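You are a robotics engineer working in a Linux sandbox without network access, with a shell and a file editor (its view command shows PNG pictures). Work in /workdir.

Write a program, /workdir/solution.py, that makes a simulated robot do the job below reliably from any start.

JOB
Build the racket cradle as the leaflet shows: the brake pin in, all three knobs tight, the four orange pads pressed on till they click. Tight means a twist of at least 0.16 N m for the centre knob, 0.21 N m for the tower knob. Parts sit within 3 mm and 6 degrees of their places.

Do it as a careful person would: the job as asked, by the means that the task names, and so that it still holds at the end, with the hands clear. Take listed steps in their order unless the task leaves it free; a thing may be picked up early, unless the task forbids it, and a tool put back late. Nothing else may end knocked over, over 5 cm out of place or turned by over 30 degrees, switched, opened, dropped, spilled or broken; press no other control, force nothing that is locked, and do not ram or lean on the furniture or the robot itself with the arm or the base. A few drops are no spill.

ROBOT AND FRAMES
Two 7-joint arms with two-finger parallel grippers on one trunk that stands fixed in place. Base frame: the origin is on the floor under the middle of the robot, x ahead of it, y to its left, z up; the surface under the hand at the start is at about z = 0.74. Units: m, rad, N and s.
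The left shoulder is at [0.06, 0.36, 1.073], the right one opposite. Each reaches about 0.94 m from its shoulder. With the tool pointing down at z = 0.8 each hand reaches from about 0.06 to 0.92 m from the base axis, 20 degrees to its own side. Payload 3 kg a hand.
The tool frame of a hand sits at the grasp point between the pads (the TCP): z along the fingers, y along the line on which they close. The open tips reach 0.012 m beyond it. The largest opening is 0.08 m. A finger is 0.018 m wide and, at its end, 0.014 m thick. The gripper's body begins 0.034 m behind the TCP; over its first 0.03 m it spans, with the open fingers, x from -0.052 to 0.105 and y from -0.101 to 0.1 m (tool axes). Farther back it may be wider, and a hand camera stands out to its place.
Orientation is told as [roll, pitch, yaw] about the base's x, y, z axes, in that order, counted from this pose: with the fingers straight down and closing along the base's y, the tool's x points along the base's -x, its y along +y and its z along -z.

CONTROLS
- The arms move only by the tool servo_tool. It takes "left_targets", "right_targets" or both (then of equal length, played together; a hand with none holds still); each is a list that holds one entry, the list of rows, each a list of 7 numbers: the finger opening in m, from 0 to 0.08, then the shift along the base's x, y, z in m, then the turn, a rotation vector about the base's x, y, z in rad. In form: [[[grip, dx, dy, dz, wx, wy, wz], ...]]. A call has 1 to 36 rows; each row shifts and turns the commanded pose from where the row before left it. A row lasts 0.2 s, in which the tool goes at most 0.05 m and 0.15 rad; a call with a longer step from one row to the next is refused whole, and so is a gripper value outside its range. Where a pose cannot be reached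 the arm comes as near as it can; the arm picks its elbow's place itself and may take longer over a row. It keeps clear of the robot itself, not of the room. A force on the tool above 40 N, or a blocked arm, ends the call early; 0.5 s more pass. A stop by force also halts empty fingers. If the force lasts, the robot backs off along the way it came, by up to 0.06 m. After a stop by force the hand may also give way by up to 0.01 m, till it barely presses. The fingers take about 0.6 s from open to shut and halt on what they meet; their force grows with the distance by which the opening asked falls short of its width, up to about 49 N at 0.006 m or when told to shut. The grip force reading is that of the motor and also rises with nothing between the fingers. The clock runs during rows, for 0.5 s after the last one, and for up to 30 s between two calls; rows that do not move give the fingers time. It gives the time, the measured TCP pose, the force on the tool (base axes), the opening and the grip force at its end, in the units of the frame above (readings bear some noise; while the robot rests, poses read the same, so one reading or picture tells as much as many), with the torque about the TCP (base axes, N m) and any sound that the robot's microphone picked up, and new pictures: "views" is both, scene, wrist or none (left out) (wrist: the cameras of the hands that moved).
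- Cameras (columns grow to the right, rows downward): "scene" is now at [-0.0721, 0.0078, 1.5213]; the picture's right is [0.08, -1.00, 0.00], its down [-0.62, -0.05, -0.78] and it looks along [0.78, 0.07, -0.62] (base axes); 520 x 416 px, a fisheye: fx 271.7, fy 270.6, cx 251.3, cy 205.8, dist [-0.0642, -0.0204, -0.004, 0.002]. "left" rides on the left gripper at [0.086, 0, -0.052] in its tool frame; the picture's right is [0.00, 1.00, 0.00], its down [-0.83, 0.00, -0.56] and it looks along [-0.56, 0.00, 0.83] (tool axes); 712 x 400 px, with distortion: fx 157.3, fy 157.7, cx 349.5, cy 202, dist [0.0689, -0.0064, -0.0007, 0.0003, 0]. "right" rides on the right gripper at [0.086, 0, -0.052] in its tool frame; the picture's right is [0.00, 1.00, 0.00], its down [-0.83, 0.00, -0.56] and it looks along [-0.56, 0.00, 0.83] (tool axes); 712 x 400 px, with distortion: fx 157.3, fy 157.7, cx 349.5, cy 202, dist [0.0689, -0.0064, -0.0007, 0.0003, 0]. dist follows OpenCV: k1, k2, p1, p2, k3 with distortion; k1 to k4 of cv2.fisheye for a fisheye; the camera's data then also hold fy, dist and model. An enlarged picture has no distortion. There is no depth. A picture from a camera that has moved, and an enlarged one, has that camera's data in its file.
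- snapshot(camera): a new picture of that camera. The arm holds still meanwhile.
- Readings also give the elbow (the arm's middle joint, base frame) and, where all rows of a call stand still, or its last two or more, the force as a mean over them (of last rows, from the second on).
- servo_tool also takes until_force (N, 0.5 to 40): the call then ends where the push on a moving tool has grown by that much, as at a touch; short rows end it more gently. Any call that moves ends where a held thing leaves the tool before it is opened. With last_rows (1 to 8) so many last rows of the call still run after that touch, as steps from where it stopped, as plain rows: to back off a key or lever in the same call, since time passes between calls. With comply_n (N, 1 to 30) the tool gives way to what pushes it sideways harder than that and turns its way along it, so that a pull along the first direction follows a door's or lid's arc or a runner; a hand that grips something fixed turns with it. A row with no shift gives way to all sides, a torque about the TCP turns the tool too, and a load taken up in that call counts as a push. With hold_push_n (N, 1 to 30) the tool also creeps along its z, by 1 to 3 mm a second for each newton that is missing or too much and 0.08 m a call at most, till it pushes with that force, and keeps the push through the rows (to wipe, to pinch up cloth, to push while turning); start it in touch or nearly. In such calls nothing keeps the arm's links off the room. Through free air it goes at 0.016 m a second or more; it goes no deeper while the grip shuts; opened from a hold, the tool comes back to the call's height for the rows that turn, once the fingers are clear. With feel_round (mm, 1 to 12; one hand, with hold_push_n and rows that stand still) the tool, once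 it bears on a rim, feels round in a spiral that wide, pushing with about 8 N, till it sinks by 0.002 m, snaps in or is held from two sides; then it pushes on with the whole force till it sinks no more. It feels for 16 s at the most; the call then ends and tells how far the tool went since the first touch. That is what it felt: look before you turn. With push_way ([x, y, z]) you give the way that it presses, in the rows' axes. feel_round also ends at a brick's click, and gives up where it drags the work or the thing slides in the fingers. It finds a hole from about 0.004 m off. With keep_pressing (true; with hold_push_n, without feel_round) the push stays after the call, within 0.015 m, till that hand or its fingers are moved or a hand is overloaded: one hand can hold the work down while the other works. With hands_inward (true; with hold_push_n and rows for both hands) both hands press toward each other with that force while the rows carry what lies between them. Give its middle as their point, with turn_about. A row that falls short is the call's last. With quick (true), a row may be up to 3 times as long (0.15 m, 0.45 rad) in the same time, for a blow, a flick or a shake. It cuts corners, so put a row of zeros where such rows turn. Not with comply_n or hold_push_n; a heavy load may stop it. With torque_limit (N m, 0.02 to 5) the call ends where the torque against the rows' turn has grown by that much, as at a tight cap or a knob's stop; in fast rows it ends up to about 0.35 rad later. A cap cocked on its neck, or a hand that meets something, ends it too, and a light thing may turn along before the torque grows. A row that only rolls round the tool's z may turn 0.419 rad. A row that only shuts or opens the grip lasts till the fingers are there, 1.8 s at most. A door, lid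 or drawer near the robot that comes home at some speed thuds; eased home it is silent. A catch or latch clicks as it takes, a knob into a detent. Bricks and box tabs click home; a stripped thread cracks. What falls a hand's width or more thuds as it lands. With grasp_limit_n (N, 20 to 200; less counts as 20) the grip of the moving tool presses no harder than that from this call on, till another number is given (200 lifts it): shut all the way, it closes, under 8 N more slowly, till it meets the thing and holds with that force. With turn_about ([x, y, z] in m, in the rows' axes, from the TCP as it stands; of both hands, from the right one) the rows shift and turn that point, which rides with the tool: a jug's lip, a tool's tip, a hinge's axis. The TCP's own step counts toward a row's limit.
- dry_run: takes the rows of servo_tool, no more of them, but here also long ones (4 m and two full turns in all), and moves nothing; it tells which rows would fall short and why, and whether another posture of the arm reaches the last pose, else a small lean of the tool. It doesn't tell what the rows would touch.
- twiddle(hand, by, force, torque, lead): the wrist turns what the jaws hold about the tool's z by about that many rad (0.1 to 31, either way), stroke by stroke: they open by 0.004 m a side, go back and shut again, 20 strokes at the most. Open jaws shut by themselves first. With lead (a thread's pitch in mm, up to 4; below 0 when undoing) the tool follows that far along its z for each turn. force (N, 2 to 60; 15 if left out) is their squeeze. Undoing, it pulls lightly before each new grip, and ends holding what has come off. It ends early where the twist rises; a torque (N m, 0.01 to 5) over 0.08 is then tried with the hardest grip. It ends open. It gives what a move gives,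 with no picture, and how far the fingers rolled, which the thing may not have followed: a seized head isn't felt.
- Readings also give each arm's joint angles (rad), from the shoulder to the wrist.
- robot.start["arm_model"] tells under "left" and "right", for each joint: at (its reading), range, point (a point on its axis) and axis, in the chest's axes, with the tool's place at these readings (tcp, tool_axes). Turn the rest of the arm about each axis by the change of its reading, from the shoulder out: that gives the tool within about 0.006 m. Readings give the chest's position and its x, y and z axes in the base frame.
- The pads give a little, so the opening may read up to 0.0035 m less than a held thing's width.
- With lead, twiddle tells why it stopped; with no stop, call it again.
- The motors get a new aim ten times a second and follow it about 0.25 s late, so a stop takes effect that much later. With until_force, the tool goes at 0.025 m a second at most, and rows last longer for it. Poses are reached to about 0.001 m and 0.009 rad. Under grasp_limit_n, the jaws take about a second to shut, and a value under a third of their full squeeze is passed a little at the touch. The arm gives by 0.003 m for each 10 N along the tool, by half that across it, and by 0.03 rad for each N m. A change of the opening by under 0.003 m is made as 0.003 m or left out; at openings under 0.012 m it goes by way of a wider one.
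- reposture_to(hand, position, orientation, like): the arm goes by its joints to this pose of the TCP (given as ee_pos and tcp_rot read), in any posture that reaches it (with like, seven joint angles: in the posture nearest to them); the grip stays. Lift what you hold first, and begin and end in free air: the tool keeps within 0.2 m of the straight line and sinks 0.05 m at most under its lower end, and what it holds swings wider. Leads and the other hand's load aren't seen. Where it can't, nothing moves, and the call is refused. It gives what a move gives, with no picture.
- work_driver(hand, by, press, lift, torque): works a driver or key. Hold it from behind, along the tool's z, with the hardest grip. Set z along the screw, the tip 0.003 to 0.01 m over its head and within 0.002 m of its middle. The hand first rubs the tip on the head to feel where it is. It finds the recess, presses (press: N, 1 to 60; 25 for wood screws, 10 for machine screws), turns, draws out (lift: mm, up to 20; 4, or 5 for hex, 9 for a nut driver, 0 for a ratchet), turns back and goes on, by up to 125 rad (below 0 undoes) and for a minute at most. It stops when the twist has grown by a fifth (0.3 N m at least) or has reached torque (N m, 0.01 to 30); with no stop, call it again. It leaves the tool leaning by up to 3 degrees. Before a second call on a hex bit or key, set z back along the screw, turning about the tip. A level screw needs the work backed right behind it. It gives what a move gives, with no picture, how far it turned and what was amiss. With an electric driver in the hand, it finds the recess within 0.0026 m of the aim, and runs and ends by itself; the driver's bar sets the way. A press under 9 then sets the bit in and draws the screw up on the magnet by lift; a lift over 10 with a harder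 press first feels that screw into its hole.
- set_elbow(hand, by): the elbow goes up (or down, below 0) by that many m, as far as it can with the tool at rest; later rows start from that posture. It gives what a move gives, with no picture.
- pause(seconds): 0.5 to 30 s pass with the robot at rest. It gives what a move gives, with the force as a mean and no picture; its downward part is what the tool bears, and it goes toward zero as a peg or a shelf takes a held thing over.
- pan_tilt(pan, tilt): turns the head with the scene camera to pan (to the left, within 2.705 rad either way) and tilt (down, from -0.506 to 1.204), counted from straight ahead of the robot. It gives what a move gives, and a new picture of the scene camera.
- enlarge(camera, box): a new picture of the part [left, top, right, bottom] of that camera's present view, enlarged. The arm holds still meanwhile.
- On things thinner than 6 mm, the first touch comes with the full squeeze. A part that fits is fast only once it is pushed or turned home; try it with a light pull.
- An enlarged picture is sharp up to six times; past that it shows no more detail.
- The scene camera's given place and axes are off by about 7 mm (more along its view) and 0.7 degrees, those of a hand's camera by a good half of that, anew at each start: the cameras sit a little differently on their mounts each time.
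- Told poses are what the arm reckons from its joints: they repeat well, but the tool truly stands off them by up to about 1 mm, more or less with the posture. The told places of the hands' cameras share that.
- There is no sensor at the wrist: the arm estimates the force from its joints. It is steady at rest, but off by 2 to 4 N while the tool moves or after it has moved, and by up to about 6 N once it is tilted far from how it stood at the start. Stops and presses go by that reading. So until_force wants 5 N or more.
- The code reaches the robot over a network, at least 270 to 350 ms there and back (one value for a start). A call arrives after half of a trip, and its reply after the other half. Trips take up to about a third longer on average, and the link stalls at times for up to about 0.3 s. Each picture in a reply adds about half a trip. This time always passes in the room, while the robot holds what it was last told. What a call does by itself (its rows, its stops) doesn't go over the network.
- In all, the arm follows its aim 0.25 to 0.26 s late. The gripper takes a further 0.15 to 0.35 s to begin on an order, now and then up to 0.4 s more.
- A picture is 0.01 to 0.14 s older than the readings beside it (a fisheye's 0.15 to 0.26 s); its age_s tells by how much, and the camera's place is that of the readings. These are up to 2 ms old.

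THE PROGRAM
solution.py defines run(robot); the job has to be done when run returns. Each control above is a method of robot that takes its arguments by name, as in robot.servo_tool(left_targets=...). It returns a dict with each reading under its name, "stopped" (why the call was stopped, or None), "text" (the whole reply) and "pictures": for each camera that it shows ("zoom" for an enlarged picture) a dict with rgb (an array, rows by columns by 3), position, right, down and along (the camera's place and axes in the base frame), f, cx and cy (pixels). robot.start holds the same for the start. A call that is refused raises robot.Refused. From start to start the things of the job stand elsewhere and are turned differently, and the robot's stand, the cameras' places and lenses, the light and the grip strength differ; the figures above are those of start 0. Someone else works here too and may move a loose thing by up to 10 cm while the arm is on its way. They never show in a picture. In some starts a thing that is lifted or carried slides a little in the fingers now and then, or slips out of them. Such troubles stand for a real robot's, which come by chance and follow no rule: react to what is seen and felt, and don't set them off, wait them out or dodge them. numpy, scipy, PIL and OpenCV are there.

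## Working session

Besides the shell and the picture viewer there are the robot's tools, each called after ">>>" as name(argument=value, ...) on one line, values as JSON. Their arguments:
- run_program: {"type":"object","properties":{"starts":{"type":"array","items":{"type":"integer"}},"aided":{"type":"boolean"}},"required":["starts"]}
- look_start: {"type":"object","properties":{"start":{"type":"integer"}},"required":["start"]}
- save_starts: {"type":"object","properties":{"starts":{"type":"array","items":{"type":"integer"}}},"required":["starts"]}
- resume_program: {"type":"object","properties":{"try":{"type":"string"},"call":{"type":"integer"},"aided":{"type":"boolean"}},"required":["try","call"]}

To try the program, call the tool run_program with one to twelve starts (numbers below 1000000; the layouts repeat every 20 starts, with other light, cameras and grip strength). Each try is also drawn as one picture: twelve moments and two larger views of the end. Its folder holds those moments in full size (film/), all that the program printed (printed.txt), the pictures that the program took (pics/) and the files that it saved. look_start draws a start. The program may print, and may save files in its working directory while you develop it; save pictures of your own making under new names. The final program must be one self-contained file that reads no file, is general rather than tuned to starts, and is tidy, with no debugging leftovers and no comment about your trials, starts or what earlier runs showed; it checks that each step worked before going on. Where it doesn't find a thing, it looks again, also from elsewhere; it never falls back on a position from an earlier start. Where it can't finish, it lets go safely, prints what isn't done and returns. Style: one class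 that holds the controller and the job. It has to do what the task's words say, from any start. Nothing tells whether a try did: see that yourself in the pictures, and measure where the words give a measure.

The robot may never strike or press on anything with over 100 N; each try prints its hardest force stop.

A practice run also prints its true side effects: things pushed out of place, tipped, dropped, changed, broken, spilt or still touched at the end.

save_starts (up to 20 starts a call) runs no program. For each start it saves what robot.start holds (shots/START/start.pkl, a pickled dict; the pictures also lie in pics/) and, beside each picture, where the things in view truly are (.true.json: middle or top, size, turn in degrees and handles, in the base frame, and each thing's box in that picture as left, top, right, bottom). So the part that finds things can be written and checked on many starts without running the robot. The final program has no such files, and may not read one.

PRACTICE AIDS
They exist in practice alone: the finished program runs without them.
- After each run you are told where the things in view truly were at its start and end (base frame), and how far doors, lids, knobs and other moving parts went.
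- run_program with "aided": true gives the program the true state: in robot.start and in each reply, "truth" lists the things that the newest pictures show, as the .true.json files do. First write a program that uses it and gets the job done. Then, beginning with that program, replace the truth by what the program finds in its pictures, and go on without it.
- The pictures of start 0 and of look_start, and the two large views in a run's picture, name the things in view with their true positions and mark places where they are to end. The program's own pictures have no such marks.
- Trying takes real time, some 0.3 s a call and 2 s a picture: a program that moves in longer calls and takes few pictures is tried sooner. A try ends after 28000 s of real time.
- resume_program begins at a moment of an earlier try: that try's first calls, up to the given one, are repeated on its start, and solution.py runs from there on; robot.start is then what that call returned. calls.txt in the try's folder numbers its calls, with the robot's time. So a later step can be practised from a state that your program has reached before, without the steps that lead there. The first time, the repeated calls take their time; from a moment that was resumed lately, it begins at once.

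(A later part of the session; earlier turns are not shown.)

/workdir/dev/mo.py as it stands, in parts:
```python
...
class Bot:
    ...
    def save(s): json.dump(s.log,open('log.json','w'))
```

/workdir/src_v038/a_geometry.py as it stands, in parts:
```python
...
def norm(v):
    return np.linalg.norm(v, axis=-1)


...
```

```bash
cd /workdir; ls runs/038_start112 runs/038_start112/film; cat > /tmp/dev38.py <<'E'
import numpy as np
# true end poses (mm, deg): base, ring, bar, pin, blocks x2, arms x2, supports x2, centre knob, tower knobs x2, listed pads x3
D={
112:"623 70 26|623 71|622 70 26|671 94|755 137 -154,489 4 -153|506 13 -154,738 128 26|748 132 26,498 9 -151|623 70|479 -1,766 142|668 192,746 34,499 107",
113:"707 61 -108|707 62|708 62 -108|691 9|753 204 -110,662 -79 -108|668 -62 -109,747 185 69|750 195 69,665 -72 -110|707 61|757 214,659 -91|817 121,763 -57,596 -1",
114:"613 222 -28|614 221|614 222 -29|662 196|745 150 -28,484 294 -28|728 159 -26,501 284 151|491 288 148,737 155 -32|613 222|755 145,474 298|575 343,657 95,488 190",
115:"524 220 -99|524 220|525 220 -99|516 166|548 367 -100,501 73 -98|504 92 -99,545 348 79|546 358 77,503 82 -103|524 220|499 62,550 378|625 297,423 140,596 113",
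116:"646 141 -61|646 141|646 141 -61|673 93|575 272 -61,718 11 -62|709 27 -62,584 255 118|579 264 115,713 18 -63|646 141|570 282,723 1|615 17,678 265,523 183",
117:"413 1 113|412 1|414 2 -67|392 52|355 138 -71,474 -135 -69|465 -118 -67,362 120 111|469 -126 -69,358 130 110|413 1|350 149,477 -145|370 -120,532 -51,457 119",
118:"568 168 19|568 169|568 168 18|620 187|709 215 -161,427 121 19|691 209 19,445 127 -162|436 123 -165,701 213 15|568 168|720 219,417 117|686 115,506 55,452 222",
119:"551 199 95|551 199|551 199 -85|545 253|537 348 -86,564 51 -86|539 328 94,563 70 -86|538 339 93,564 60 -88|551 199|536 358,565 40|453 288,649 111,629 299",
120:"436 152 160|436 152|435 152 -20|384 170|575 101 160,294 203 -20|313 196 160,557 108 -19|567 105 -21,304 200 162|436 152|285 206,586 98|552 202,376 267,495 36",
121:"577 127 130|577 128|577 128 -50|541 170|481 243 -51,671 13 130|659 28 -50,494 227 129|488 235 128,665 20 -48|577 127|475 251,679 5|584 255,447 145,705 111",
122:"550 130 169|550 130|549 130 169|496 140|696 102 169,403 159 -11|676 105 -10,423 156 169|412 157 166,686 104 -14|550 130|392 161,706 99|474 235,440 63,657 198",
123:"666 174 -93|666 174|666 174 -92|664 119|672 322 -93,660 25 83|661 45 -94,671 303 88|659 35 -92,671 314 84|666 174|673 334,659 14|758 264,751 74,582 272"}
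names='base ring bar pin block arm support cknob tknob pad'.split()
X={'ring':(0,0),'bar':(0,0),'pin':(55,0),'block':(149,0),'arm':(129,0),'support':(139.5,0),'cknob':(0,0),'tknob':(160,0),'pad':(93.6,88.5)}
R=lambda a:np.array([[np.cos(a),-np.sin(a)],[np.sin(a),np.cos(a)]])
for s,t in D.items():
    P={n:[np.array(x.split(),float) for x in g.split(',')] for n,g in zip(names,t.split('|'))}
    b=P['base'][0]; out=[]
    for n in names[1:]:
        d=max(np.linalg.norm(np.abs((p[:2]-b[:2])@R(np.radians(b[2])))-X[n]) for p in P[n])
        a=max([abs((p[2]-b[2]+90)%180-90) for p in P[n] if len(p)>2],default=None)
        out.append('%s %.1f%s'%(n,d,'' if a is None else '/%d°'%a))
    # pads against the arm that carries them
    w=0
    for p in P['pad']:
        w=max(w,min(np.linalg.norm(p-(a[:2]+R(np.radians(a[2]))@(-35.4,y))) for a in P['arm'] for y in(-88.5,88.5)))
    print(s,' '.join(out),'pad-on-arm %.1f'%w)
E
python /tmp/dev38.py; python - <<'E'
from PIL import Image
W=Image.new('RGB',(1920,1280))
for i,s in enumerate(range(112,124)):
    im=Image.open(f'/workdir/runs/038_start{s}/film.png'); print(im.size,end=' ')
E
```

```text
runs/038_start112:
calls.txt
film
film.png
pics
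printed.txt
solution.py

runs/038_start112/film:
00_0s.png
01_55s.png
02_114s.png
03_186s.png
04_304s.png
05_478s.png
06_692s.png
07_900s.png
08_1111s.png
09_1380s.png
10_1701s.png
11_2048s.png
112 ring 1.0 bar 1.0/0° pin 1.4 block 2.6/1° arm 1.7/0° support 0.9/3° cknob 0.0 tknob 2.0 pad 2.5 pad-on-arm 1.5
113 ring 1.0 bar 1.4/0° pin 1.0 block 2.0/2° arm 1.3/3° support 1.3/3° cknob 0.0 tknob 1.5 pad 3.5 pad-on-arm 1.3
114 ring 1.4 bar 1.0/1° pin 0.5 block 3.3/0° arm 2.7/2° support 1.7/4° cknob 0.0 tknob 2.4 pad 5.7 pad-on-arm 1.2
115 ring 0.0 bar 1.0/0° pin 0.7 block 0.7/1° arm 1.0/2° support 0.9/4° cknob 0.0 tknob 1.0 pad 1.9 pad-on-arm 1.2
116 ring 0.0 bar 0.0/0° pin 0.4 block 1.4/1° arm 1.3/1° support 1.2/4° cknob 0.0 tknob 1.9 pad 3.0 pad-on-arm 1.0
117 ring 1.0 bar 1.4/0° pin 0.6 block 3.0/4° arm 1.6/2° support 2.1/3° cknob 0.0 tknob 2.0 pad 2.9 pad-on-arm 0.7
118 ring 1.0 bar 0.0/1° pin 1.1 block 1.5/0° arm 1.4/1° support 1.2/4° cknob 0.0 tknob 1.3 pad 2.6 pad-on-arm 1.3
119 ring 0.0 bar 0.0/0° pin 1.4 block 1.2/1° arm 0.9/1° support 1.3/3° cknob 0.0 tknob 1.1 pad 3.9 pad-on-arm 1.5
120 ring 0.0 bar 1.0/0° pin 0.9 block 2.0/0° arm 1.8/1° support 1.0/2° cknob 0.0 tknob 1.0 pad 2.5 pad-on-arm 1.3
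121 ring 1.0 bar 1.0/0° pin 1.1 block 1.9/1° arm 1.2/1° support 1.7/2° cknob 0.0 tknob 1.7 pad 3.8 pad-on-arm 1.4
122 ring 0.0 bar 1.0/0° pin 0.5 block 0.9/0° arm 1.4/1° support 1.1/3° cknob 0.0 tknob 1.2 pad 2.4 pad-on-arm 1.3
123 ring 0.0 bar 0.0/1° pin 0.9 block 2.0/4° arm 1.8/1° support 2.4/3° cknob 0.0 tknob 1.4 pad 2.4 pad-on-arm 1.5
(1280, 1000) (1280, 1000) (1280, 1000) (1280, 1000) (1280, 1000) (1280, 1000) (1280, 1000) (1280, 1000) (1280, 1000) (1280, 1000) (1280, 1000) (1280, 1000) 
```

```bash
cd /workdir; export OMP_NUM_THREADS=1 OPENBLAS_NUM_THREADS=1; cat dev/t33.py; python dev/t33.py 035 | cut -c1-220; cat dev/t32.py; python dev/t32.py 035 | cut -c1-220
```

```text
"""arm and bar askew (truth) over the late steps"""
exec(open('/workdir/dev/vis.py').read())
import pickle
for d in sorted(glob.glob('/workdir/runs/'+sys.argv[1]+'_start*')):
    S=pickle.load(open(d+'/shots.pkl','rb')); seq={}
    for e in S:
        n=sum(c for k,p,s,c in e['things']); B=[p for k,p,s,c in e['things'] if k=='base']
        if not B or n<8: continue
        B=B[0]; key=n if 'square_up' not in e['tag'] else 99
        for t in e['truth']:
            k=NAME.get(t['name'])
            if k in('arm','bar','support') and t['centre'][2]>0.83:
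                c=apply(inverse(B),np.array(t['centre'])*1e3)
                if abs(c[1])>20: continue
                dy=(t['yaw']-np.degrees(heading(B))+90)%180-90
                seq.setdefault(k+('' if k=='bar' else '+' if c[0]>0 else '-'),{}).setdefault(key,[]).append(dy)
    print(d[-7:])
    for k in sorted(seq): print('  ',k,' '.join('%d:%s'%(n,'%.1f'%v[0] if abs(v[0]-v[-1])<.7 else '%.1f>%.1f'%(v[0],v[-1])) for n,v in sorted(seq[k].items()) if n in(8,9,10,11,12,13,16,99)))
start62
   arm+ 8:0.7 9:0.8 10:1.8 11:1.7>-0.2 12:-0.2>-1.1 13:-1.1 16:-1.2>-2.2 99:-2.3>-1.2
   arm- 8:-0.3 9:-0.2 10:1.8 11:1.7>0.8 12:0.8>-0.1 13:-0.1>-1.2 16:-1.2 99:-1.3
   bar 8:-0.3 9:-0.2 10:1.8 11:1.7>0.8 12:0.8 13:0.9>-0.2 16:-0.2>-1.2 99:-1.3>-0.2
   support+ 8:-0.2 9:-0.2 10:2.8 11:2.7>-0.2 12:-0.2 13:-0.1>-1.2 16:-0.2>-1.2 99:-1.3
   support- 9:-0.2 10:-1.2 11:-1.3>-2.2 12:-2.2 13:-2.1>-3.2 16:-2.2>-3.2 99:-3.3>-2.2
start67
   arm+ 8:0.7 9:0.8 10:0.9 11:0.8>-2.2 12:-3.2>-4.2 13:-4.2 16:-5.2 99:-5.2>-3.2
   arm- 8:0.7 9:0.8 10:0.9 11:0.8>-1.2 12:-1.2>-2.2 13:-1.2 16:-3.2 99:-3.2>-1.2
   bar 8:0.7 9:0.8 10:0.9 11:0.8>-0.2 12:-0.2>-1.2 13:-1.2 16:-2.2 99:-2.2>-0.2
   support+ 9:-0.1>0.9 10:-0.1 11:-0.2>-4.2 12:-4.2 13:-3.2 16:-5.2 99:-5.2>-3.2
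   support- 8:0.8 9:0.8 10:0.9 11:0.8>-4.2 12:-4.2>-5.2 13:-4.2 16:-6.2 99:-6.2>-4.2
start73
   arm+ 8:-0.1 9:-0.1 10:-0.0 11:-0.1 12:-0.0 13:0.1 16:-0.8>0.2 99:0.2
   arm- 8:-0.1 9:-0.1 10:-0.0 11:-1.1>-2.0 12:-2.0 13:-1.9 16:-1.8 99:-1.8
   bar 8:-0.1 9:-0.1 10:-0.0 11:-0.1 12:-0.0 13:0.1 16:0.2 99:0.2
   support+ 9:-0.0 10:-0.0 11:-0.1 12:-0.0>-2.9 13:-2.9 16:-2.8 99:-2.8
   support- 8:-0.1 9:1.9 10:3.0 11:-1.1>-3.0 12:-3.0>-3.9 13:-3.9 16:-3.8 99:-3.8
start78
   arm+ 8:-0.3 9:-0.3 10:-0.4 11:-0.2>-3.3 12:-3.3 13:-3.1 16:-3.1 99:-3.1>-0.2
   arm- 8:-0.3 9:-1.3 10:-0.4 11:-0.2>-3.3 12:-3.3>-4.1 13:-4.1 16:-4.1>-3.1 99:-3.1>-1.2
   bar 8:-0.3 9:-0.3 10:-0.4 11:-0.2>-3.3 12:-3.3 13:-3.1>-2.3 16:-2.1 99:-2.1>-0.2
   support+ 8:-0.3 9:-0.3 10:-0.4 11:-0.2>-6.3 12:-6.3 13:-6.1 16:-6.1>-5.1 99:-5.1>-3.2
   support- 9:-0.4>-1.4 10:-0.4 11:-0.2>0.7 12:0.7>-5.1 13:-5.1>-4.3 16:-4.1 99:-4.1>-2.2
start84
   arm+ 8:-0.7 9:-0.7 10:-0.7 11:0.3>1.4 12:1.4>0.2 13:0.2 16:-0.7 99:-0.8>1.2
   arm- 8:0.3 9:0.3 10:0.3 11:0.3>-1.6 12:-1.6>-2.8 13:-2.8>-1.8 16:-3.7>-2.7 99:-2.8>-1.8
   bar 8:-0.7 9:0.3 10:0.3 11:0.3>-0.6 12:-0.6>-1.8 13:-1.8>-0.8 16:-2.7>-1.7 99:-1.8>-0.8
   support+ 9:-0.7 10:-0.7 11:-0.7>-3.6 12:-3.6>-4.8 13:-4.8>-3.8 16:-5.7>-4.7 99:-4.8>-3.8
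   support- 8:-0.7 9:-0.7 10:-0.7 11:0.3>-2.6 12:-2.6>-3.8 13:-3.8>-2.8 16:-4.7>-3.7 99:-3.8>-2.8
start85
   arm+ 8:-0.3 9:-0.3 10:0.8 11:1.8>0.7 12:0.7>-3.2 13:-3.2 16:-2.2 99:-2.3>-0.2
   arm- 8:-0.3 9:-0.3 10:1.8 11:1.8>3.7 12:3.7>-0.2 13:-0.2 16:-0.2 99:-0.3>2.8
   bar 8:-1.3 9:-1.3 10:0.8 11:0.8 12:0.7>-3.2 13:-3.2 16:-2.2 99:-2.3>-0.2
   support+ 8:-1.3 9:-1.3 10:-0.2 11:0.8>-2.3 12:-2.3>-6.2 13:-6.2 16:-6.2>-5.2 99:-5.3>-3.2
   support- 9:-0.2 10:0.8 11:1.8>4.7 12:3.7>-5.2 13:-5.2 16:-5.2 99:-5.3>-3.2
start86
   arm+ 8:0.1 9:0.0 10:0.0 11:1.0>-3.0 12:-3.0 13:-3.1 16:-1.9 99:-2.0>0.1
   arm- 8:0.1 9:0.0 10:0.0 11:1.0>-4.0 12:-4.0>-5.1 13:-5.1 16:-3.9 99:-4.0>-1.9
   bar 8:1.1 9:1.0 10:0.0 11:1.0>-2.0 12:-2.0>-3.1 13:-3.1 16:-1.9 99:-2.0>0.1
   support+ 9:0.0 10:0.0 11:-0.0>-3.0 12:-3.0>0.9 13:0.9 16:2.1 99:2.0>4.1
   support- 8:0.0>1.0 9:1.0 10:2.0 11:3.0>-4.0 12:-4.0>-5.1 13:-5.1 16:-4.9>-3.9 99:-4.0>-1.9
start94
   arm+ 8:-0.1 9:-0.1 10:-0.0 11:-0.0 12:0.1 13:0.0 16:0.1 99:0.1
   arm- 8:-1.1 9:-1.1 10:-1.0 11:-1.0 12:-0.9 13:-1.0 16:-0.9 99:-0.9
   bar 8:-0.1 9:-0.1 10:-0.0 11:-0.0>-0.9 12:-0.9 13:-1.0 16:-0.9 99:-0.9
   support+ 9:-0.0 10:-0.0 11:-0.0>3.1 12:3.1>-4.0 13:-4.0 16:-3.9 99:-3.9
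   support- 8:-0.1 9:-1.1 10:-1.0 11:-1.0>-3.9 12:-3.9 13:-4.0 16:-3.9 99:-3.9
start95
   arm+ 8:0.3 9:0.3 10:0.4 11:0.3>-2.7 12:-1.7>-3.7 13:-3.7>-4.6 16:-3.8>-2.8 99:-2.8
   arm- 8:-0.7 9:-0.7 10:-0.6 11:-0.7>-4.7 12:-3.7>-4.7 13:-4.7 16:-4.8>-3.8 99:-3.8
   bar 8:0.3 9:0.3 10:0.4 11:0.3>-1.7 12:-0.7>-2.7 13:-1.7>-2.6 16:-2.8>-1.8 99:-1.8>-0.7
   support+ 9:0.4 10:0.4 11:0.3>-4.7 12:-4.7 13:-4.7 16:-4.8>-3.8 99:-3.8>-2.7
   support- 8:0.3>-0.7 9:0.3 10:0.4 11:1.3>-5.7 12:-4.7>-5.7 13:-5.7 16:-5.8>-4.8 99:-4.8
start96
   arm+ 8:0.6 9:0.6 10:0.6 11:0.7 12:0.6 13:0.8 16:0.7 99:0.8
   arm- 8:0.6 9:0.6 10:0.6 11:0.7>-0.4 12:-0.4 13:-0.2 16:-0.3 99:-0.2
   bar 8:0.6 9:0.6 10:0.6 11:0.7 12:0.6 13:0.8 16:0.7 99:0.8
   support+ 9:0.6 10:0.6 11:0.7 12:0.6>-3.2 13:-3.2 16:-3.3 99:-3.2
   support- 8:0.6 9:1.6 10:1.6 11:2.7>-3.4 12:-3.4 13:-3.2 16:-3.3 99:-3.2
start97
   arm+ 8:0.3 9:0.3 10:0.3 11:0.4>-0.6 12:-0.6>-1.7 13:-1.7 16:-1.8>-0.8 99:-0.7
   arm- 8:0.3 9:0.3 10:0.3 11:0.4 12:0.4>-0.7 13:-1.7 16:-0.8 99:-0.7
   bar 8:0.3 9:0.3 10:0.3 11:0.4 12:0.4>-0.7 13:-0.7 16:-0.8>0.2 99:0.3
   support+ 8:0.3 9:0.3 10:0.3 11:1.4>-2.6 12:-2.6>-3.7 13:-3.7 16:-3.8>-2.8 99:-2.7
   support- 9:0.3 10:0.3 11:0.4 12:1.4>-3.7 13:-3.7 16:-3.8>-2.8 99:-2.7
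start99
   arm+ 8:-0.1 9:-0.1 10:-0.0 11:-0.1>-1.0 12:-1.0 13:-0.6 16:-0.6 99:-0.6
   arm- 8:-0.1 9:-0.1 10:-0.0 11:-0.1 12:0.0 13:-0.6 16:-0.6 99:-0.6
   bar 8:-0.1 9:-0.1 10:-0.0 11:-0.1 12:0.0 13:-0.6 16:-0.6 99:-0.6
   support+ 8:-0.1 9:-0.1 10:-0.0 11:-0.1>-4.0 12:-4.0 13:-3.6 16:-3.6 99:-3.6
   support- 9:-0.0 10:-0.0 11:-0.1>-3.0 12:-3.0 13:-3.6 16:-3.6 99:-3.6
"""end deviations from the ideal places, in the base's frame"""
exec(open('/workdir/dev/vis.py').read())
import pickle
for d in sorted(glob.glob('/workdir/runs/'+sys.argv[1]+'_start*')):
    S=pickle.load(open(d+'/shots.pkl','rb')); T=S[-1]['truth']
    b=[t for t in T if t['name']=='cradle base'][0]
    mine=[p for k,p,s,c in S[-1]['things'] if k=='base'][0]
    B=frame(np.r_[np.array(b['centre'][:2])*1e3,740],mine[:3,:3]); cr=[thing_of('base',B)]
    for k,c,s in STEPS[1:]: cr.append(thing_of(k,cr[c].pose@s))
    out=[]
    for t in T:
        k=NAME.get(t['name'])
        if k in (None,'base','ring','pin','centre knob'): continue
        c=np.array(t['centre'])*1e3; o=min([x for x in cr if x.kind==k],key=lambda x:norm(centre(x)-c))
        dy=(t['yaw']-np.degrees(heading(o.pose))+90)%180-90
        out.append('%s %.1f%s'%(k[:3],norm((centre(o)-c)[:2]),'' if is_round(k) else '/%+.0f'%dy))
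    print(d[-7:],' '.join(sorted(out)))
start62 arm 0.4/-1 arm 1.0/-1 bar 1.0/-0 blo 0.3/-2 blo 0.6/-1 pad 2.4 pad 2.5 pad 2.7 sup 0.8/-1 sup 1.0/-2 tow 0.2 tow 1.0
start67 arm 0.4/-3 arm 0.9/-1 bar 1.0/-0 blo 1.0/-1 blo 1.3/-0 pad 0.7 pad 6.0 pad 6.2 sup 0.3/-3 sup 1.0/-4 tow 0.5 tow 1.6
start73 arm 0.8/-2 arm 1.7/+0 bar 1.0/+0 blo 0.6/-1 blo 0.8/-3 pad 2.5 pad 3.1 pad 3.3 sup 0.6/-4 sup 0.7/-3 tow 1.0 tow 1.4
start78 arm 1.3/-1 arm 1.6/-0 bar 1.0/-0 blo 1.0/-0 blo 1.3/-0 pad 1.7 pad 1.9 pad 2.8 sup 0.8/-2 sup 1.2/-3 tow 1.0 tow 1.4
start84 arm 1.3/-2 arm 1.7/+1 bar 0.0/-1 blo 1.4/+1 blo 1.7/-1 pad 1.8 pad 2.3 pad 4.1 sup 0.6/-4 sup 1.3/-3 tow 1.2 tow 1.2
start85 arm 0.4/-0 arm 1.1/+3 bar 1.0/-0 blo 0.2/-0 blo 1.5/+1 pad 0.6 pad 1.7 pad 4.5 sup 0.8/-3 sup 1.0/-3 tow 0.3 tow 0.8
start86 arm 0.5/+0 arm 1.4/-2 bar 1.0/+0 blo 0.7/-1 blo 1.3/-2 pad 0.5 pad 2.3 pad 4.5 sup 0.5/-2 sup 0.6/+4 tow 0.6 tow 0.9
start94 arm 0.9/-1 arm 2.6/-0 bar 1.4/-1 blo 1.6/-2 blo 3.1/-1 pad 2.1 pad 2.4 pad 3.4 sup 1.3/-4 sup 2.6/-4 tow 1.6 tow 3.0
start95 arm 1.6/-3 arm 2.0/-4 bar 1.0/-1 blo 1.6/-2 blo 2.9/-3 pad 3.6 pad 3.8 pad 4.0 sup 2.0/-3 sup 2.1/-5 tow 2.4 tow 3.0
start96 arm 1.1/-0 arm 2.0/+1 bar 1.0/+1 blo 0.6/-0 blo 1.5/-0 pad 0.8 pad 1.6 pad 2.7 sup 1.4/-3 sup 2.0/-3 tow 0.4 tow 1.6
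start97 arm 1.1/-1 arm 1.2/-1 bar 0.0/+0 blo 1.8/-1 blo 2.1/-4 pad 1.6 pad 1.9 pad 2.4 sup 1.2/-3 sup 1.9/-3 tow 0.9 tow 1.7
start99 arm 1.4/-1 arm 1.7/-1 bar 1.0/-1 blo 1.0/-1 blo 1.5/-1 pad 1.4 pad 1.8 pad 2.8 sup 1.1/-4 sup 1.3/-4 tow 0.6 tow 0.9
```

```bash
cd /workdir; python - <<'E'
from PIL import Image
W=Image.new('RGB',(4*480,3*400))
for i,s in enumerate(range(112,124)):
    im=Image.open(f'/workdir/runs/038_start{s}/film/'+sorted(__import__('os').listdir(f'/workdir/runs/038_start{s}/film'))[-1]); print(im.size,end=' ')
    w,h=im.size
    W.paste(im.crop((int(w*.33),int(h*.33),int(w*.66),int(h*.68))).resize((480,400),Image.LANCZOS),(i%4*480,i//4*400))
W.save('/tmp/ends.png')
E
```

```text
(640, 400) (640, 400) (640, 400) (640, 400) (640, 400) (640, 400) (640, 400) (640, 400) (640, 400) (640, 400) (640, 400) (640, 400) 
```

View /tmp/ends.png

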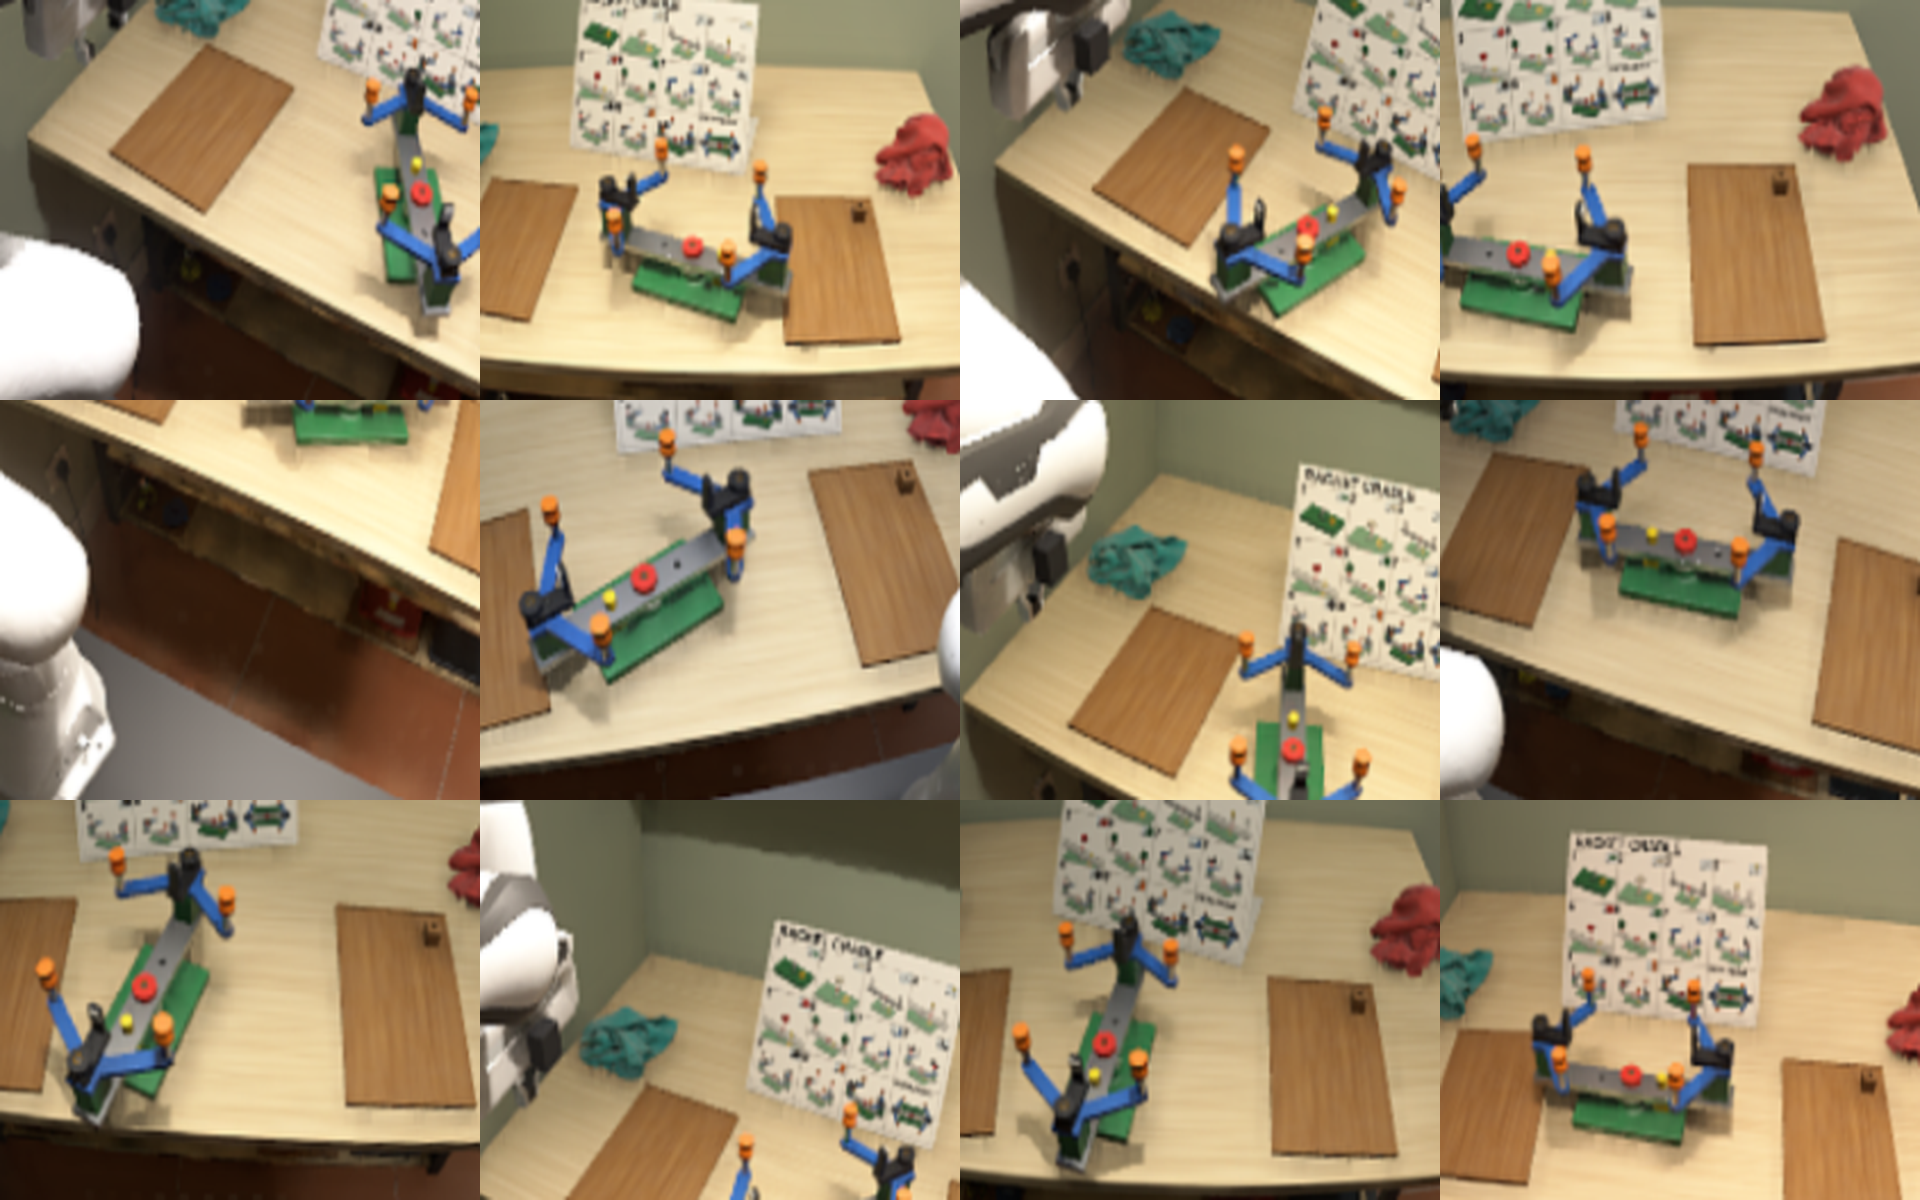

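```bash
cd /workdir
grep -n "def square_up" -A48 src_v034/f_job.py | cut -c1-170; grep -l "> nudge arm" runs/034*/log.txt; grep -h -A14 "> nudge" runs/034_start6[0-3]/log.txt | cut -c1-230 | head -70
```

```text
1077:    def square_up(self):
1078-        """Turns the bar and the arms back in line with the base where they have crept round in their play."""
1079-        self.find_cradle(self.busy)
1080-        for thing in 3 * (self.of('bar') + self.of('arm')):
1081-            if (0.008 if thing.kind == 'bar' else 0.013) < abs(self.askew(thing)) < 0.1:
1082-                handles = [part for part in self.things if part.carrier is thing and part.kind in REACH]
1083-                handle = min(handles, key=lambda part: norm((centre(part) - (480, 0, 0))[:2]))
1084-                self.attempt(self.nudge, handle, -self.askew(thing))
1085-                self.find_cradle(self.busy)
1086-
1087-    def nudge(self, handle, angle):
1088-        """Takes hold of a knob or a pad, and gently turns what carries it by a small angle."""
1089-        pivot, corner = handle.carrier.pose[:3, 3], handle.shape.corners.max(0)
1090-        point, opening = apply(handle.pose, (0, 0, min(corner[2], 22))), 2 * corner[0] + 15
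1091-        hand, tool = self.from_above(point, opening, line=unit(cross(UP, point - pivot)))
1092-        hand.opening = opening
1093-        self.travel(hand, shifted(tool, 30 * UP))
1094-        if self.feel_down(hand, tool, step=3) < 3:
1095-            self.jaws(hand, 0, grasp_limit_n=20)
1096-            goal = turned(self.tool(hand), (angle + 0.004 * np.sign(angle)) * UP, pivot)
1097-            self.play(hand, poses_between(self.tool(hand), goal, 1.5), until_force=15)
1098-            self.jaws(hand, opening, grasp_limit_n=200)
1099-        self.lift(hand, 30)
1100-
1101-    def flatten(self, knob):
1102-        """Notes that what lies under a tightened knob lies flat."""
1103-        for thing in self.things:
1104-            if thing.kind in TIPPING and thing.carrier and norm((thing.pose - knob.pose)[:2, 3]) < 10:
1105-                thing.pose = thing.carrier.pose @ thing.seat
1106-
1107-    def recover(self):
1108-        """Puts what a hand still holds back where it was taken, or else on a free spot."""
1109-        for hand in self.hands:
1110-            part = hand.held
1111-            if not part:
1112-                continue
1113-            ground = self.ground(2)
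1114-            places = [hand.source] + [place for pose in (hand.source, self.tool(hand) @ hand.grasp)
1115-                                      for place in self.free_places(part, pose[:3, :3])]
1116-            for place in places:
1117-                tool = shifted(place @ inverse(hand.grasp), 6 * UP)
1118-                if (hand.held and apply(place, part.shape.corners)[:, 2].min() < TABLE + 16
1119-                        and overlap(ground, apply(tool, self.outline_points(hand))) < 0 and self.reaches(hand, tool, ground)):
1120-                    try:
1121-                        self.travel(hand, shifted(tool, 35 * UP))
1122-                        self.set_down(hand, place)
1123-                    except RuntimeError as setback:
1124-                        print(f'{part.kind}: {setback}')
1125-            if hand.held:
  > nudge pad(313.7 100.8 892.7 | yaw 35.1 lean 1.2) s0.77 0.04
    > from_above [314.0, 100.4, 914.7] 39.08
    < from_above [left, (314.0 100.4 914.7 | yaw -90.0 slant 0.0)] 
    #790 t1912 servo_t l 10  (313.3 100.3 944.6 | yaw -90.0 slant 0.5) w38.9 F[1, 1, -2] Tz0.01 q3 0.17 ey369  
    #791 t1915 servo_t l 10 {'until_force': 7.0} (313.6 99.7 914.2 | yaw -90.0 slant 0.1) w38.9 F[3, 0, 0] Tz-0.05 q3 0.18 ey351  
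    #792 t1917 servo_t l 1 {'grasp_limit_n': 20} (313.4 99.6 914.3 | yaw -90.0 slant 0.1) w22.7 F[2, 1, 0] Tz-0.04 q3 0.18 ey351  
    #793 t1918 servo_t l 3 {'until_force': 15} (315.6 99.9 916.0 | yaw -87.9 slant 0.2) w22.7 F[-6, -4, 4] Tz0.15 q3 0.18 ey351  
    #794 t1920 servo_t l 1 {'grasp_limit_n': 200} (316.3 100.0 915.7 | yaw -87.9 slant 0.2) w38.5 F[2, 1, 0] Tz0.08 q3 0.18 ey350  
    #795 t1921 servo_t l 3  (318.3 101.4 944.4 | yaw -87.9 slant 0.1) w38.5 F[2, 0, -2] Tz-0.06 q3 0.17 ey367  
  > find_cradle left
    #796 t1924 servo_t l 3  (412.5 85.4 965.1 | yaw -74.8 slant 17.2) w38.5 F[3, 0, -1] Tz0.13 q3 0.23 ey308  
    #798 picture 145 attempt/assemble/square_up/find_cradle
    TRUE knob (587, 98, 882) y48 t0; arm (558, 108, 879) y-19 t0; support (305, 199, 888) y160 t0; knob (286, 207, 882) y81 t0; ring (436, 151, 784) y-72 t0; bar (436, 152, 839) y-20 t0; pin (384, 170, 793) y170 t0; block (576, 10
    > track rec base(436.5 151.9 740.0 | yaw 160.4 lean 0.0) s0.71
    < track True base(436.1 151.3 740.0 | yaw 160.4 lean 0.0) s0.71 
--
  > nudge pad(314.2 100.0 892.7 | yaw 34.9 lean 1.3) s0.77 0.04
    > from_above [314.5, 99.6, 914.7] 39.08
    < from_above [left, (314.5 99.6 914.7 | yaw -90.0 slant 0.0)] 
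    #799 t1928 servo_t l 3  (315.6 99.5 944.4 | yaw -89.8 slant 0.0) w38.5 F[1, 2, -2] Tz-0.02 q3 0.19 ey365  
    #800 t1931 servo_t l 10 {'until_force': 7.0} (314.0 99.7 914.2 | yaw -90.3 slant 0.0) w38.5 F[1, 1, -2] Tz0.02 q3 0.20 ey349  
    #801 t1933 servo_t l 1 {'grasp_limit_n': 20} (314.1 99.7 914.3 | yaw -90.3 slant 0.0) w22.7 F[1, 1, -1] Tz-0.02 q3 0.20 ey349  
    #802 t1934 servo_t l 4 {'until_force': 15} (316.0 99.3 915.6 | yaw -88.0 slant 0.5) w22.7 F[-8, -3, 3] Tz0.12 q3 0.20 ey348  
    #803 t1936 servo_t l 1 {'grasp_limit_n': 200} (316.6 99.2 915.4 | yaw -88.0 slant 0.5) w38.5 F[1, 0, -1] Tz0.17 q3 0.20 ey348  
    #804 t1937 servo_t l 3  (319.1 100.5 943.6 | yaw -88.0 slant 0.5) w38.5 F[0, 2, -2] Tz0.03 q3 0.19 ey364  
  > find_cradle left
    #805 t1940 servo_t l 3  (411.6 86.1 964.8 | yaw -74.9 slant 17.2) w38.5 F[1, 0, 0] Tz-0.03 q3 0.26 ey309  
    #807 picture 146 attempt/assemble/square_up/find_cradle
    TRUE knob (285, 205, 882) y81 t0; block (577, 103, 826) y160 t0; bar (436, 152, 839) y-19 t0; support (568, 106, 888) y-20 t0; pad (497, 37, 906) y161 t0; knob (587, 99, 882) y48 t0; arm (559, 109, 879) y-19 t0; support (305, 
    > track rec base(436.1 151.3 740.0 | yaw 160.4 lean 0.0) s0.71
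    < track True base(435.9 151.4 740.0 | yaw 160.4 lean 0.0) s0.71 
--
  > nudge pad(498.2 36.6 891.8 | yaw 40.5 lean 0.9) s0.68 -0.02
    > from_above [498.5, 36.7, 913.8] 39.08
    < from_above [left, (498.5 36.7 913.8 | yaw 30.0 slant 0.0)] 
    #808 t1946 servo_t l 13  (498.6 37.0 944.1 | yaw 30.1 slant 0.2) w38.5 F[1, 2, -1] Tz0.14 q3 0.16 ey288  
    #809 t1949 servo_t l 11 {'until_force': 7.0} (499.1 36.8 913.1 | yaw 30.1 slant 0.2) w38.5 F[1, 0, -1] Tz-0.02 q3 0.15 ey280  
    #810 t1951 servo_t l 1 {'grasp_limit_n': 20} (499.0 37.4 913.2 | yaw 30.0 slant 0.4) w23.5 F[1, 2, -1] Tz0.07 q3 0.15 ey281  
    #811 t1952 servo_t l 2 {'until_force': 15} (497.9 38.4 914.6 | yaw 28.8 slant 0.5) w23.5 F[2, -3, 0] Tz0.15 q3 0.16 ey282  
    #812 t1954 servo_t l 1 {'grasp_limit_n': 200} (498.2 39.5 913.6 | yaw 28.8 slant 0.2) w39.6 F[1, 0, -1] Tz0.08 q3 0.15 ey281  
    #813 t1955 servo_t l 3  (497.5 39.9 943.6 | yaw 28.7 slant 0.2) w39.6 F[1, -1, -2] Tz0.09 q3 0.16 ey289  
  > find_cradle left
    #814 t1957 servo_t l 3  (480.0 172.6 988.2 | yaw 14.8 slant 0.4) w39.6 F[0, 0, -2] Tz0.06 q3 0.07 ey343  
    #816 picture 147 attempt/assemble/square_up/find_cradle
    TRUE arm (558, 109, 879) y-19 t0; pad (497, 37, 905) y160 t0; pad (554, 204, 905) y91 t0
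    > track rec base(435.9 151.4 740.0 | yaw 160.4 lean 0.0) s0.71
    < track True base(436.2 152.0 740.0 | yaw 160.4 lean 0.0) s0.71 
--
  > nudge pad(314.2 99.0 892.6 | yaw 35.4 lean 1.5) s0.77 0.03
    > from_above [314.6, 98.6, 914.6] 39.08
    < from_above [left, (314.6 98.6 914.6 | yaw -75.0 slant 0.0)] 
    #817 t1962 servo_t l 11  (315.8 98.5 945.4 | yaw -75.2 slant 0.3) w39.6 F[2, 1, -2] Tz0.07 q3 0.10 ey373  
    #818 t1965 servo_t l 11 {'until_force': 7.0} (314.7 98.7 914.2 | yaw -74.9 slant 0.2) w39.6 F[2, 0, 0] Tz0.12 q3 0.10 ey354  
    #819 t1967 servo_t l 1 {'grasp_limit_n': 20} (314.8 98.7 914.4 | yaw -74.9 slant 0.2) w23.1 F[2, 0, 0] Tz0.12 q3 0.10 ey354  
    #820 t1968 servo_t l 3 {'until_force': 15} (316.2 98.6 915.4 | yaw -72.8 slant 0.7) w23.1 F[-5, -3, 2] Tz0.26 q3 0.10 ey354  
    #821 t1970 servo_t l 1 {'grasp_limit_n': 200} (315.9 98.5 915.2 | yaw -72.8 slant 0.6) w38.9 F[2, 0, -1] Tz0.26 q3 0.10 ey354  
    #822 t1971 servo_t l 3  (318.0 99.5 944.4 | yaw -72.8 slant 0.6) w38.9 F[2, 1, -3] Tz0.05 q3 0.09 ey372  
  > find_cradle left
    #823 t1973 servo_t l 3  (429.0 93.5 964.5 | yaw -59.8 slant 17.2) w38.9 F[1, 1, 0] Tz0.20 q3 0.09 ey305  
    #825 picture 148 attempt/assemble/square_up/find_cradle
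    TRUE block (577, 104, 826) y160 t0; pad (498, 38, 906) y161 t0; knob (285, 205, 882) y82 t0; knob (588, 100, 882) y49 t0; block (296, 200, 826) y-23 t0; pad (553, 205, 906) y91 t0; pad (378, 263, 905) y-80 t0; arm (559, 110, 8
    > track rec base(436.2 152.0 740.0 | yaw 160.4 lean 0.0) s0.71
    < track True base(436.1 151.8 740.0 | yaw 160.4 lean 0.0) s0.71 
--
  > nudge pad(498.9 36.6 891.7 | yaw 40.7 lean 0.8) s0.68 -0.03
    > from_above [499.1, 36.7, 913.7] 39.08
    < from_above [left, (499.1 36.7 913.7 | yaw 30.0 slant 0.0)] 
    #826 t1978 servo_t l 11  (499.0 35.2 943.4 | yaw 30.2 slant 0.2) w38.9 F[0, 1, 0] Tz-0.08 q3 0.03 ey282  
    #827 t1981 servo_t l 10 {'until_force': 7.0} (499.4 37.8 913.3 | yaw 30.0 slant 0.3) w38.9 F[0, 1, -1] Tz-0.05 q3 0.03 ey274  
    #828 t1983 servo_t l 1 {'grasp_limit_n': 20} (498.9 38.2 913.5 | yaw 29.9 slant 0.3) w23.5 F[0, 2, -1] Tz0.01 q3 0.03 ey274  
```

```bash
cd /workdir; awk '/STEP 10 /,/STEP 11 /' runs/035_start85/log.txt | awk '/> tighten/,0' | cut -c1-330 | grep -v "^ *#[0-9]* t[0-9]* servo_t" | (head -6; echo ...; tail -22); awk '/STEP 10 /,/STEP 11 /' runs/035_start85/log.txt | awk '/> tighten/,/< tighten/' | cut -c1-200 | tail -12
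```

```text
    > tighten tower knob(323.1 269.3 879.8 | yaw 61.6 lean 0.2) s0.79 6.63
      > from_above [323.1, 269.4, 889.2] 46.41 [0.0, -0.5, -1.0, -1.5, -2.0] [-0.8, -0.6, -0.0]
      < from_above [right, (323.1 269.4 889.2 | yaw 180.0 slant 0.0)] 
      #505 t1053 twiddle r 0 {'by': 2.0, 'force': 25, 'torque': 0.4, 'lead': 1.0} (323.1 269.0 895.8 | yaw 65.1 slant 0.1) w46.3 F[1, 0, -1] Tz-0.04 q3 0.14 ey-139  fingers rolled: 2.007 | strokes: 2
      #507 t1065 twiddle r 0 {'by': 2.0, 'force': 25, 'torque': 0.4, 'lead': 1.0} (323.3 269.5 895.4 | yaw 65.5 slant 0.1) w48.4 F[1, -1, 0] Tz0.02 q3 0.24 ey-144  fingers rolled: 2.007 | strokes: 2
      #509 t1078 twiddle r 0 {'by': 2.0, 'force': 25, 'torque': 0.4, 'lead': 1.0} (323.1 268.7 895.0 | yaw 65.3 slant 0.4) w46.3 F[0, 0, 0] Tz-0.07 q3 0.29 ey-147  fingers rolled: 2.007 | strokes: 2
...
      #535 t1237 twiddle r 0 {'by': 2.0, 'force': 25, 'torque': 0.4, 'lead': 1.0} (323.4 269.2 889.6 | yaw 65.4 slant 0.3) w48.4 F[0, 1, -1] Tz0.03 q3 0.33 ey-147  fingers rolled: 2.007 | strokes: 2
      #536 t1240 servo_t r 14 {'until_force': 9} (323.7 268.9 891.7 | yaw -179.9 slant 0.2) w48.4 F[0, 0, -1] Tz-0.17 q3 0.67 ey-168  
      #537 t1248 twiddle r 0 {'by': 2.0, 'force': 25, 'torque': 0.4, 'lead': 1.0} (323.6 269.7 891.2 | yaw 65.3 slant 0.2) w46.3 F[0, 0, -1] Tz-0.04 q3 0.33 ey-147  fingers rolled: 2.007 | strokes: 2
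      #538 t1252 servo_t r 14 {'until_force': 9} (323.7 269.1 889.6 | yaw -179.8 slant 0.4) w46.3 F[0, 0, 0] Tz-0.08 q3 0.67 ey-166  
      #539 t1261 twiddle r 0 {'by': 2.0, 'force': 25, 'torque': 0.4, 'lead': 1.0} (324.2 270.2 889.6 | yaw 65.3 slant 0.2) w48.4 F[0, 0, 0] Tz-0.02 q3 0.33 ey-146  fingers rolled: 2.007 | strokes: 2
      #540 t1264 servo_t r 14 {'until_force': 9} (322.9 268.3 890.0 | yaw -179.3 slant 0.3) w48.4 F[0, 0, 0] Tz-0.01 q3 0.68 ey-168  
      #541 t1273 twiddle r 0 {'by': 2.0, 'force': 25, 'torque': 0.4, 'lead': 1.0} (323.5 269.5 889.0 | yaw 65.4 slant 0.2) w46.3 F[0, 0, 0] Tz-0.04 q3 0.32 ey-147  fingers rolled: 2.007 | strokes: 2
      #542 t1276 servo_t r 14 {'until_force': 9} (324.0 269.3 890.9 | yaw -179.3 slant 0.3) w46.3 F[0, 0, -1] Tz0.00 q3 0.67 ey-167  
      #543 t1294 twiddle r 0 {'by': 2.0, 'force': 25, 'torque': 0.4, 'lead': 1.0} (324.8 270.2 890.7 | yaw 109.1 slant 0.3) w48.4 F[0, 0, 0] Tz-0.08 q3 0.46 ey-155 the twist at the wrist rose to the t
      #544 t1295 servo_t r 1  (324.8 270.2 890.7 | yaw 109.1 slant 0.3) w45.2 F[0, 0, 0] Tz-0.08 q3 0.46 ey-155  
      #545 t1296 servo_t r 3  (324.8 270.2 916.1 | yaw 109.1 slant 0.3) w45.2 F[0, 0, -1] Tz-0.10 q3 0.48 ey-161  
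    < tighten True 
```

```bash
cd /workdir; for s in 62 67 73 78 84 85 86 94 95 96 97 99; do echo "$s: $(grep -c . runs/035_start$s/printed.txt) $(grep -i setback runs/035_start$s/printed.txt | tr '\n' ' ') $(grep -E 'STEP (10|11|12) ' runs/035_start$s/log.txt | cut -d' ' -f3- | tr '\n' ';')"; done; cat dev/x_spin.py; grep "twist at the wrist" runs/035_start95/log.txt | cut -c1-600
```

```text
62: 2  === STEP 10 tower knob resume at call 461 cpu 46;=== STEP 11 tower knob resume at call 550 cpu 52;=== STEP 12 pad resume at call 638 cpu 59;
67: 3 Setback: the support slipped out of the fingers.  === STEP 10 tower knob resume at call 540 cpu 62;=== STEP 11 tower knob resume at call 625 cpu 68;=== STEP 12 pad resume at call 711 cpu 75;
73: 2  === STEP 10 tower knob resume at call 553 cpu 66;=== STEP 11 tower knob resume at call 646 cpu 74;=== STEP 12 pad resume at call 735 cpu 80;
78: 2  === STEP 10 tower knob resume at call 471 cpu 50;=== STEP 11 tower knob resume at call 558 cpu 55;=== STEP 12 pad resume at call 646 cpu 60;
84: 2  === STEP 10 tower knob resume at call 494 cpu 52;=== STEP 11 tower knob resume at call 579 cpu 58;=== STEP 12 pad resume at call 665 cpu 65;
85: 2  === STEP 10 tower knob resume at call 465 cpu 47;=== STEP 11 tower knob resume at call 552 cpu 53;=== STEP 12 pad resume at call 651 cpu 61;
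86: 2  === STEP 10 tower knob resume at call 459 cpu 49;=== STEP 11 tower knob resume at call 547 cpu 54;=== STEP 12 pad resume at call 633 cpu 61;
94: 2  === STEP 10 tower knob resume at call 504 cpu 53;=== STEP 11 tower knob resume at call 594 cpu 59;=== STEP 12 pad resume at call 682 cpu 65;
95: 3 Setback: the arm has moved.  === STEP 10 tower knob resume at call 482 cpu 56;=== STEP 11 tower knob resume at call 570 cpu 62;=== STEP 12 pad resume at call 658 cpu 67;
96: 4 Setback: the left arm finds no way. Setback: the left arm finds no way.  === STEP 10 tower knob resume at call 517 cpu 63;=== STEP 11 tower knob resume at call 612 cpu 70;=== STEP 12 pad resume at call 700 cpu 77;=== STEP 12 pad resume at call 704 cpu 80;
97: 4 Setback: the right arm finds no way. Setback: the block slipped out of the fingers.  === STEP 10 tower knob resume at call 534 cpu 61;=== STEP 11 tower knob resume at call 621 cpu 67;=== STEP 12 pad resume at call 709 cpu 74;
99: 2  === STEP 10 tower knob resume at call 520 cpu 58;=== STEP 11 tower knob resume at call 606 cpu 63;=== STEP 12 pad resume at call 694 cpu 68;


_turn_bar = Dev.turn_bar
def turn_bar(self):
    n = int(os.getcwd().split('start')[-1])
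    if n in (61, 62) and not getattr(self, 'spun', 0):
        self.spun = 1
        bar, = self.of('bar'); old = bar.pose
        plan = self.plan(bar, turned(bar.pose, (0.35 if n == 61 else -0.2) * UP, centre(bar))[None], 1)
        self.drag(bar, plan); bar.pose = old
    _turn_bar(self)
Dev.turn_bar = turn_bar
      #238 t590 twiddle r 0 {'by': 2.0, 'force': 25, 'torque': 0.4, 'lead': 1.0} (524.2 221.9 817.7 | yaw 81.4 slant 0.0) w54.9 F[0, -2, 1] Tz0.02 q3 0.29 ey-148 the twist at the wrist rose to the torque asked for fingers rolled: 0.367 | strokes: 2
      #561 t1327 twiddle l 0 {'by': 2.0, 'force': 25, 'torque': 0.4, 'lead': 1.0} (552.2 375.6 893.9 | yaw -101.7 slant 0.3) w46.6 F[-2, 0, 1] Tz-0.01 q3 0.12 ey369 the twist at the wrist rose to the torque asked for fingers rolled: 1.344 | strokes: 2
      #649 t1657 twiddle l 0 {'by': 2.0, 'force': 25, 'torque': 0.4, 'lead': 1.0} (496.0 63.8 891.4 | yaw -57.4 slant 0.1) w49.0 F[-2, 1, 0] Tz0.10 q3 0.33 ey295 the twist at the wrist rose to the torque asked for fingers rolled: 0.733 | strokes: 2
```

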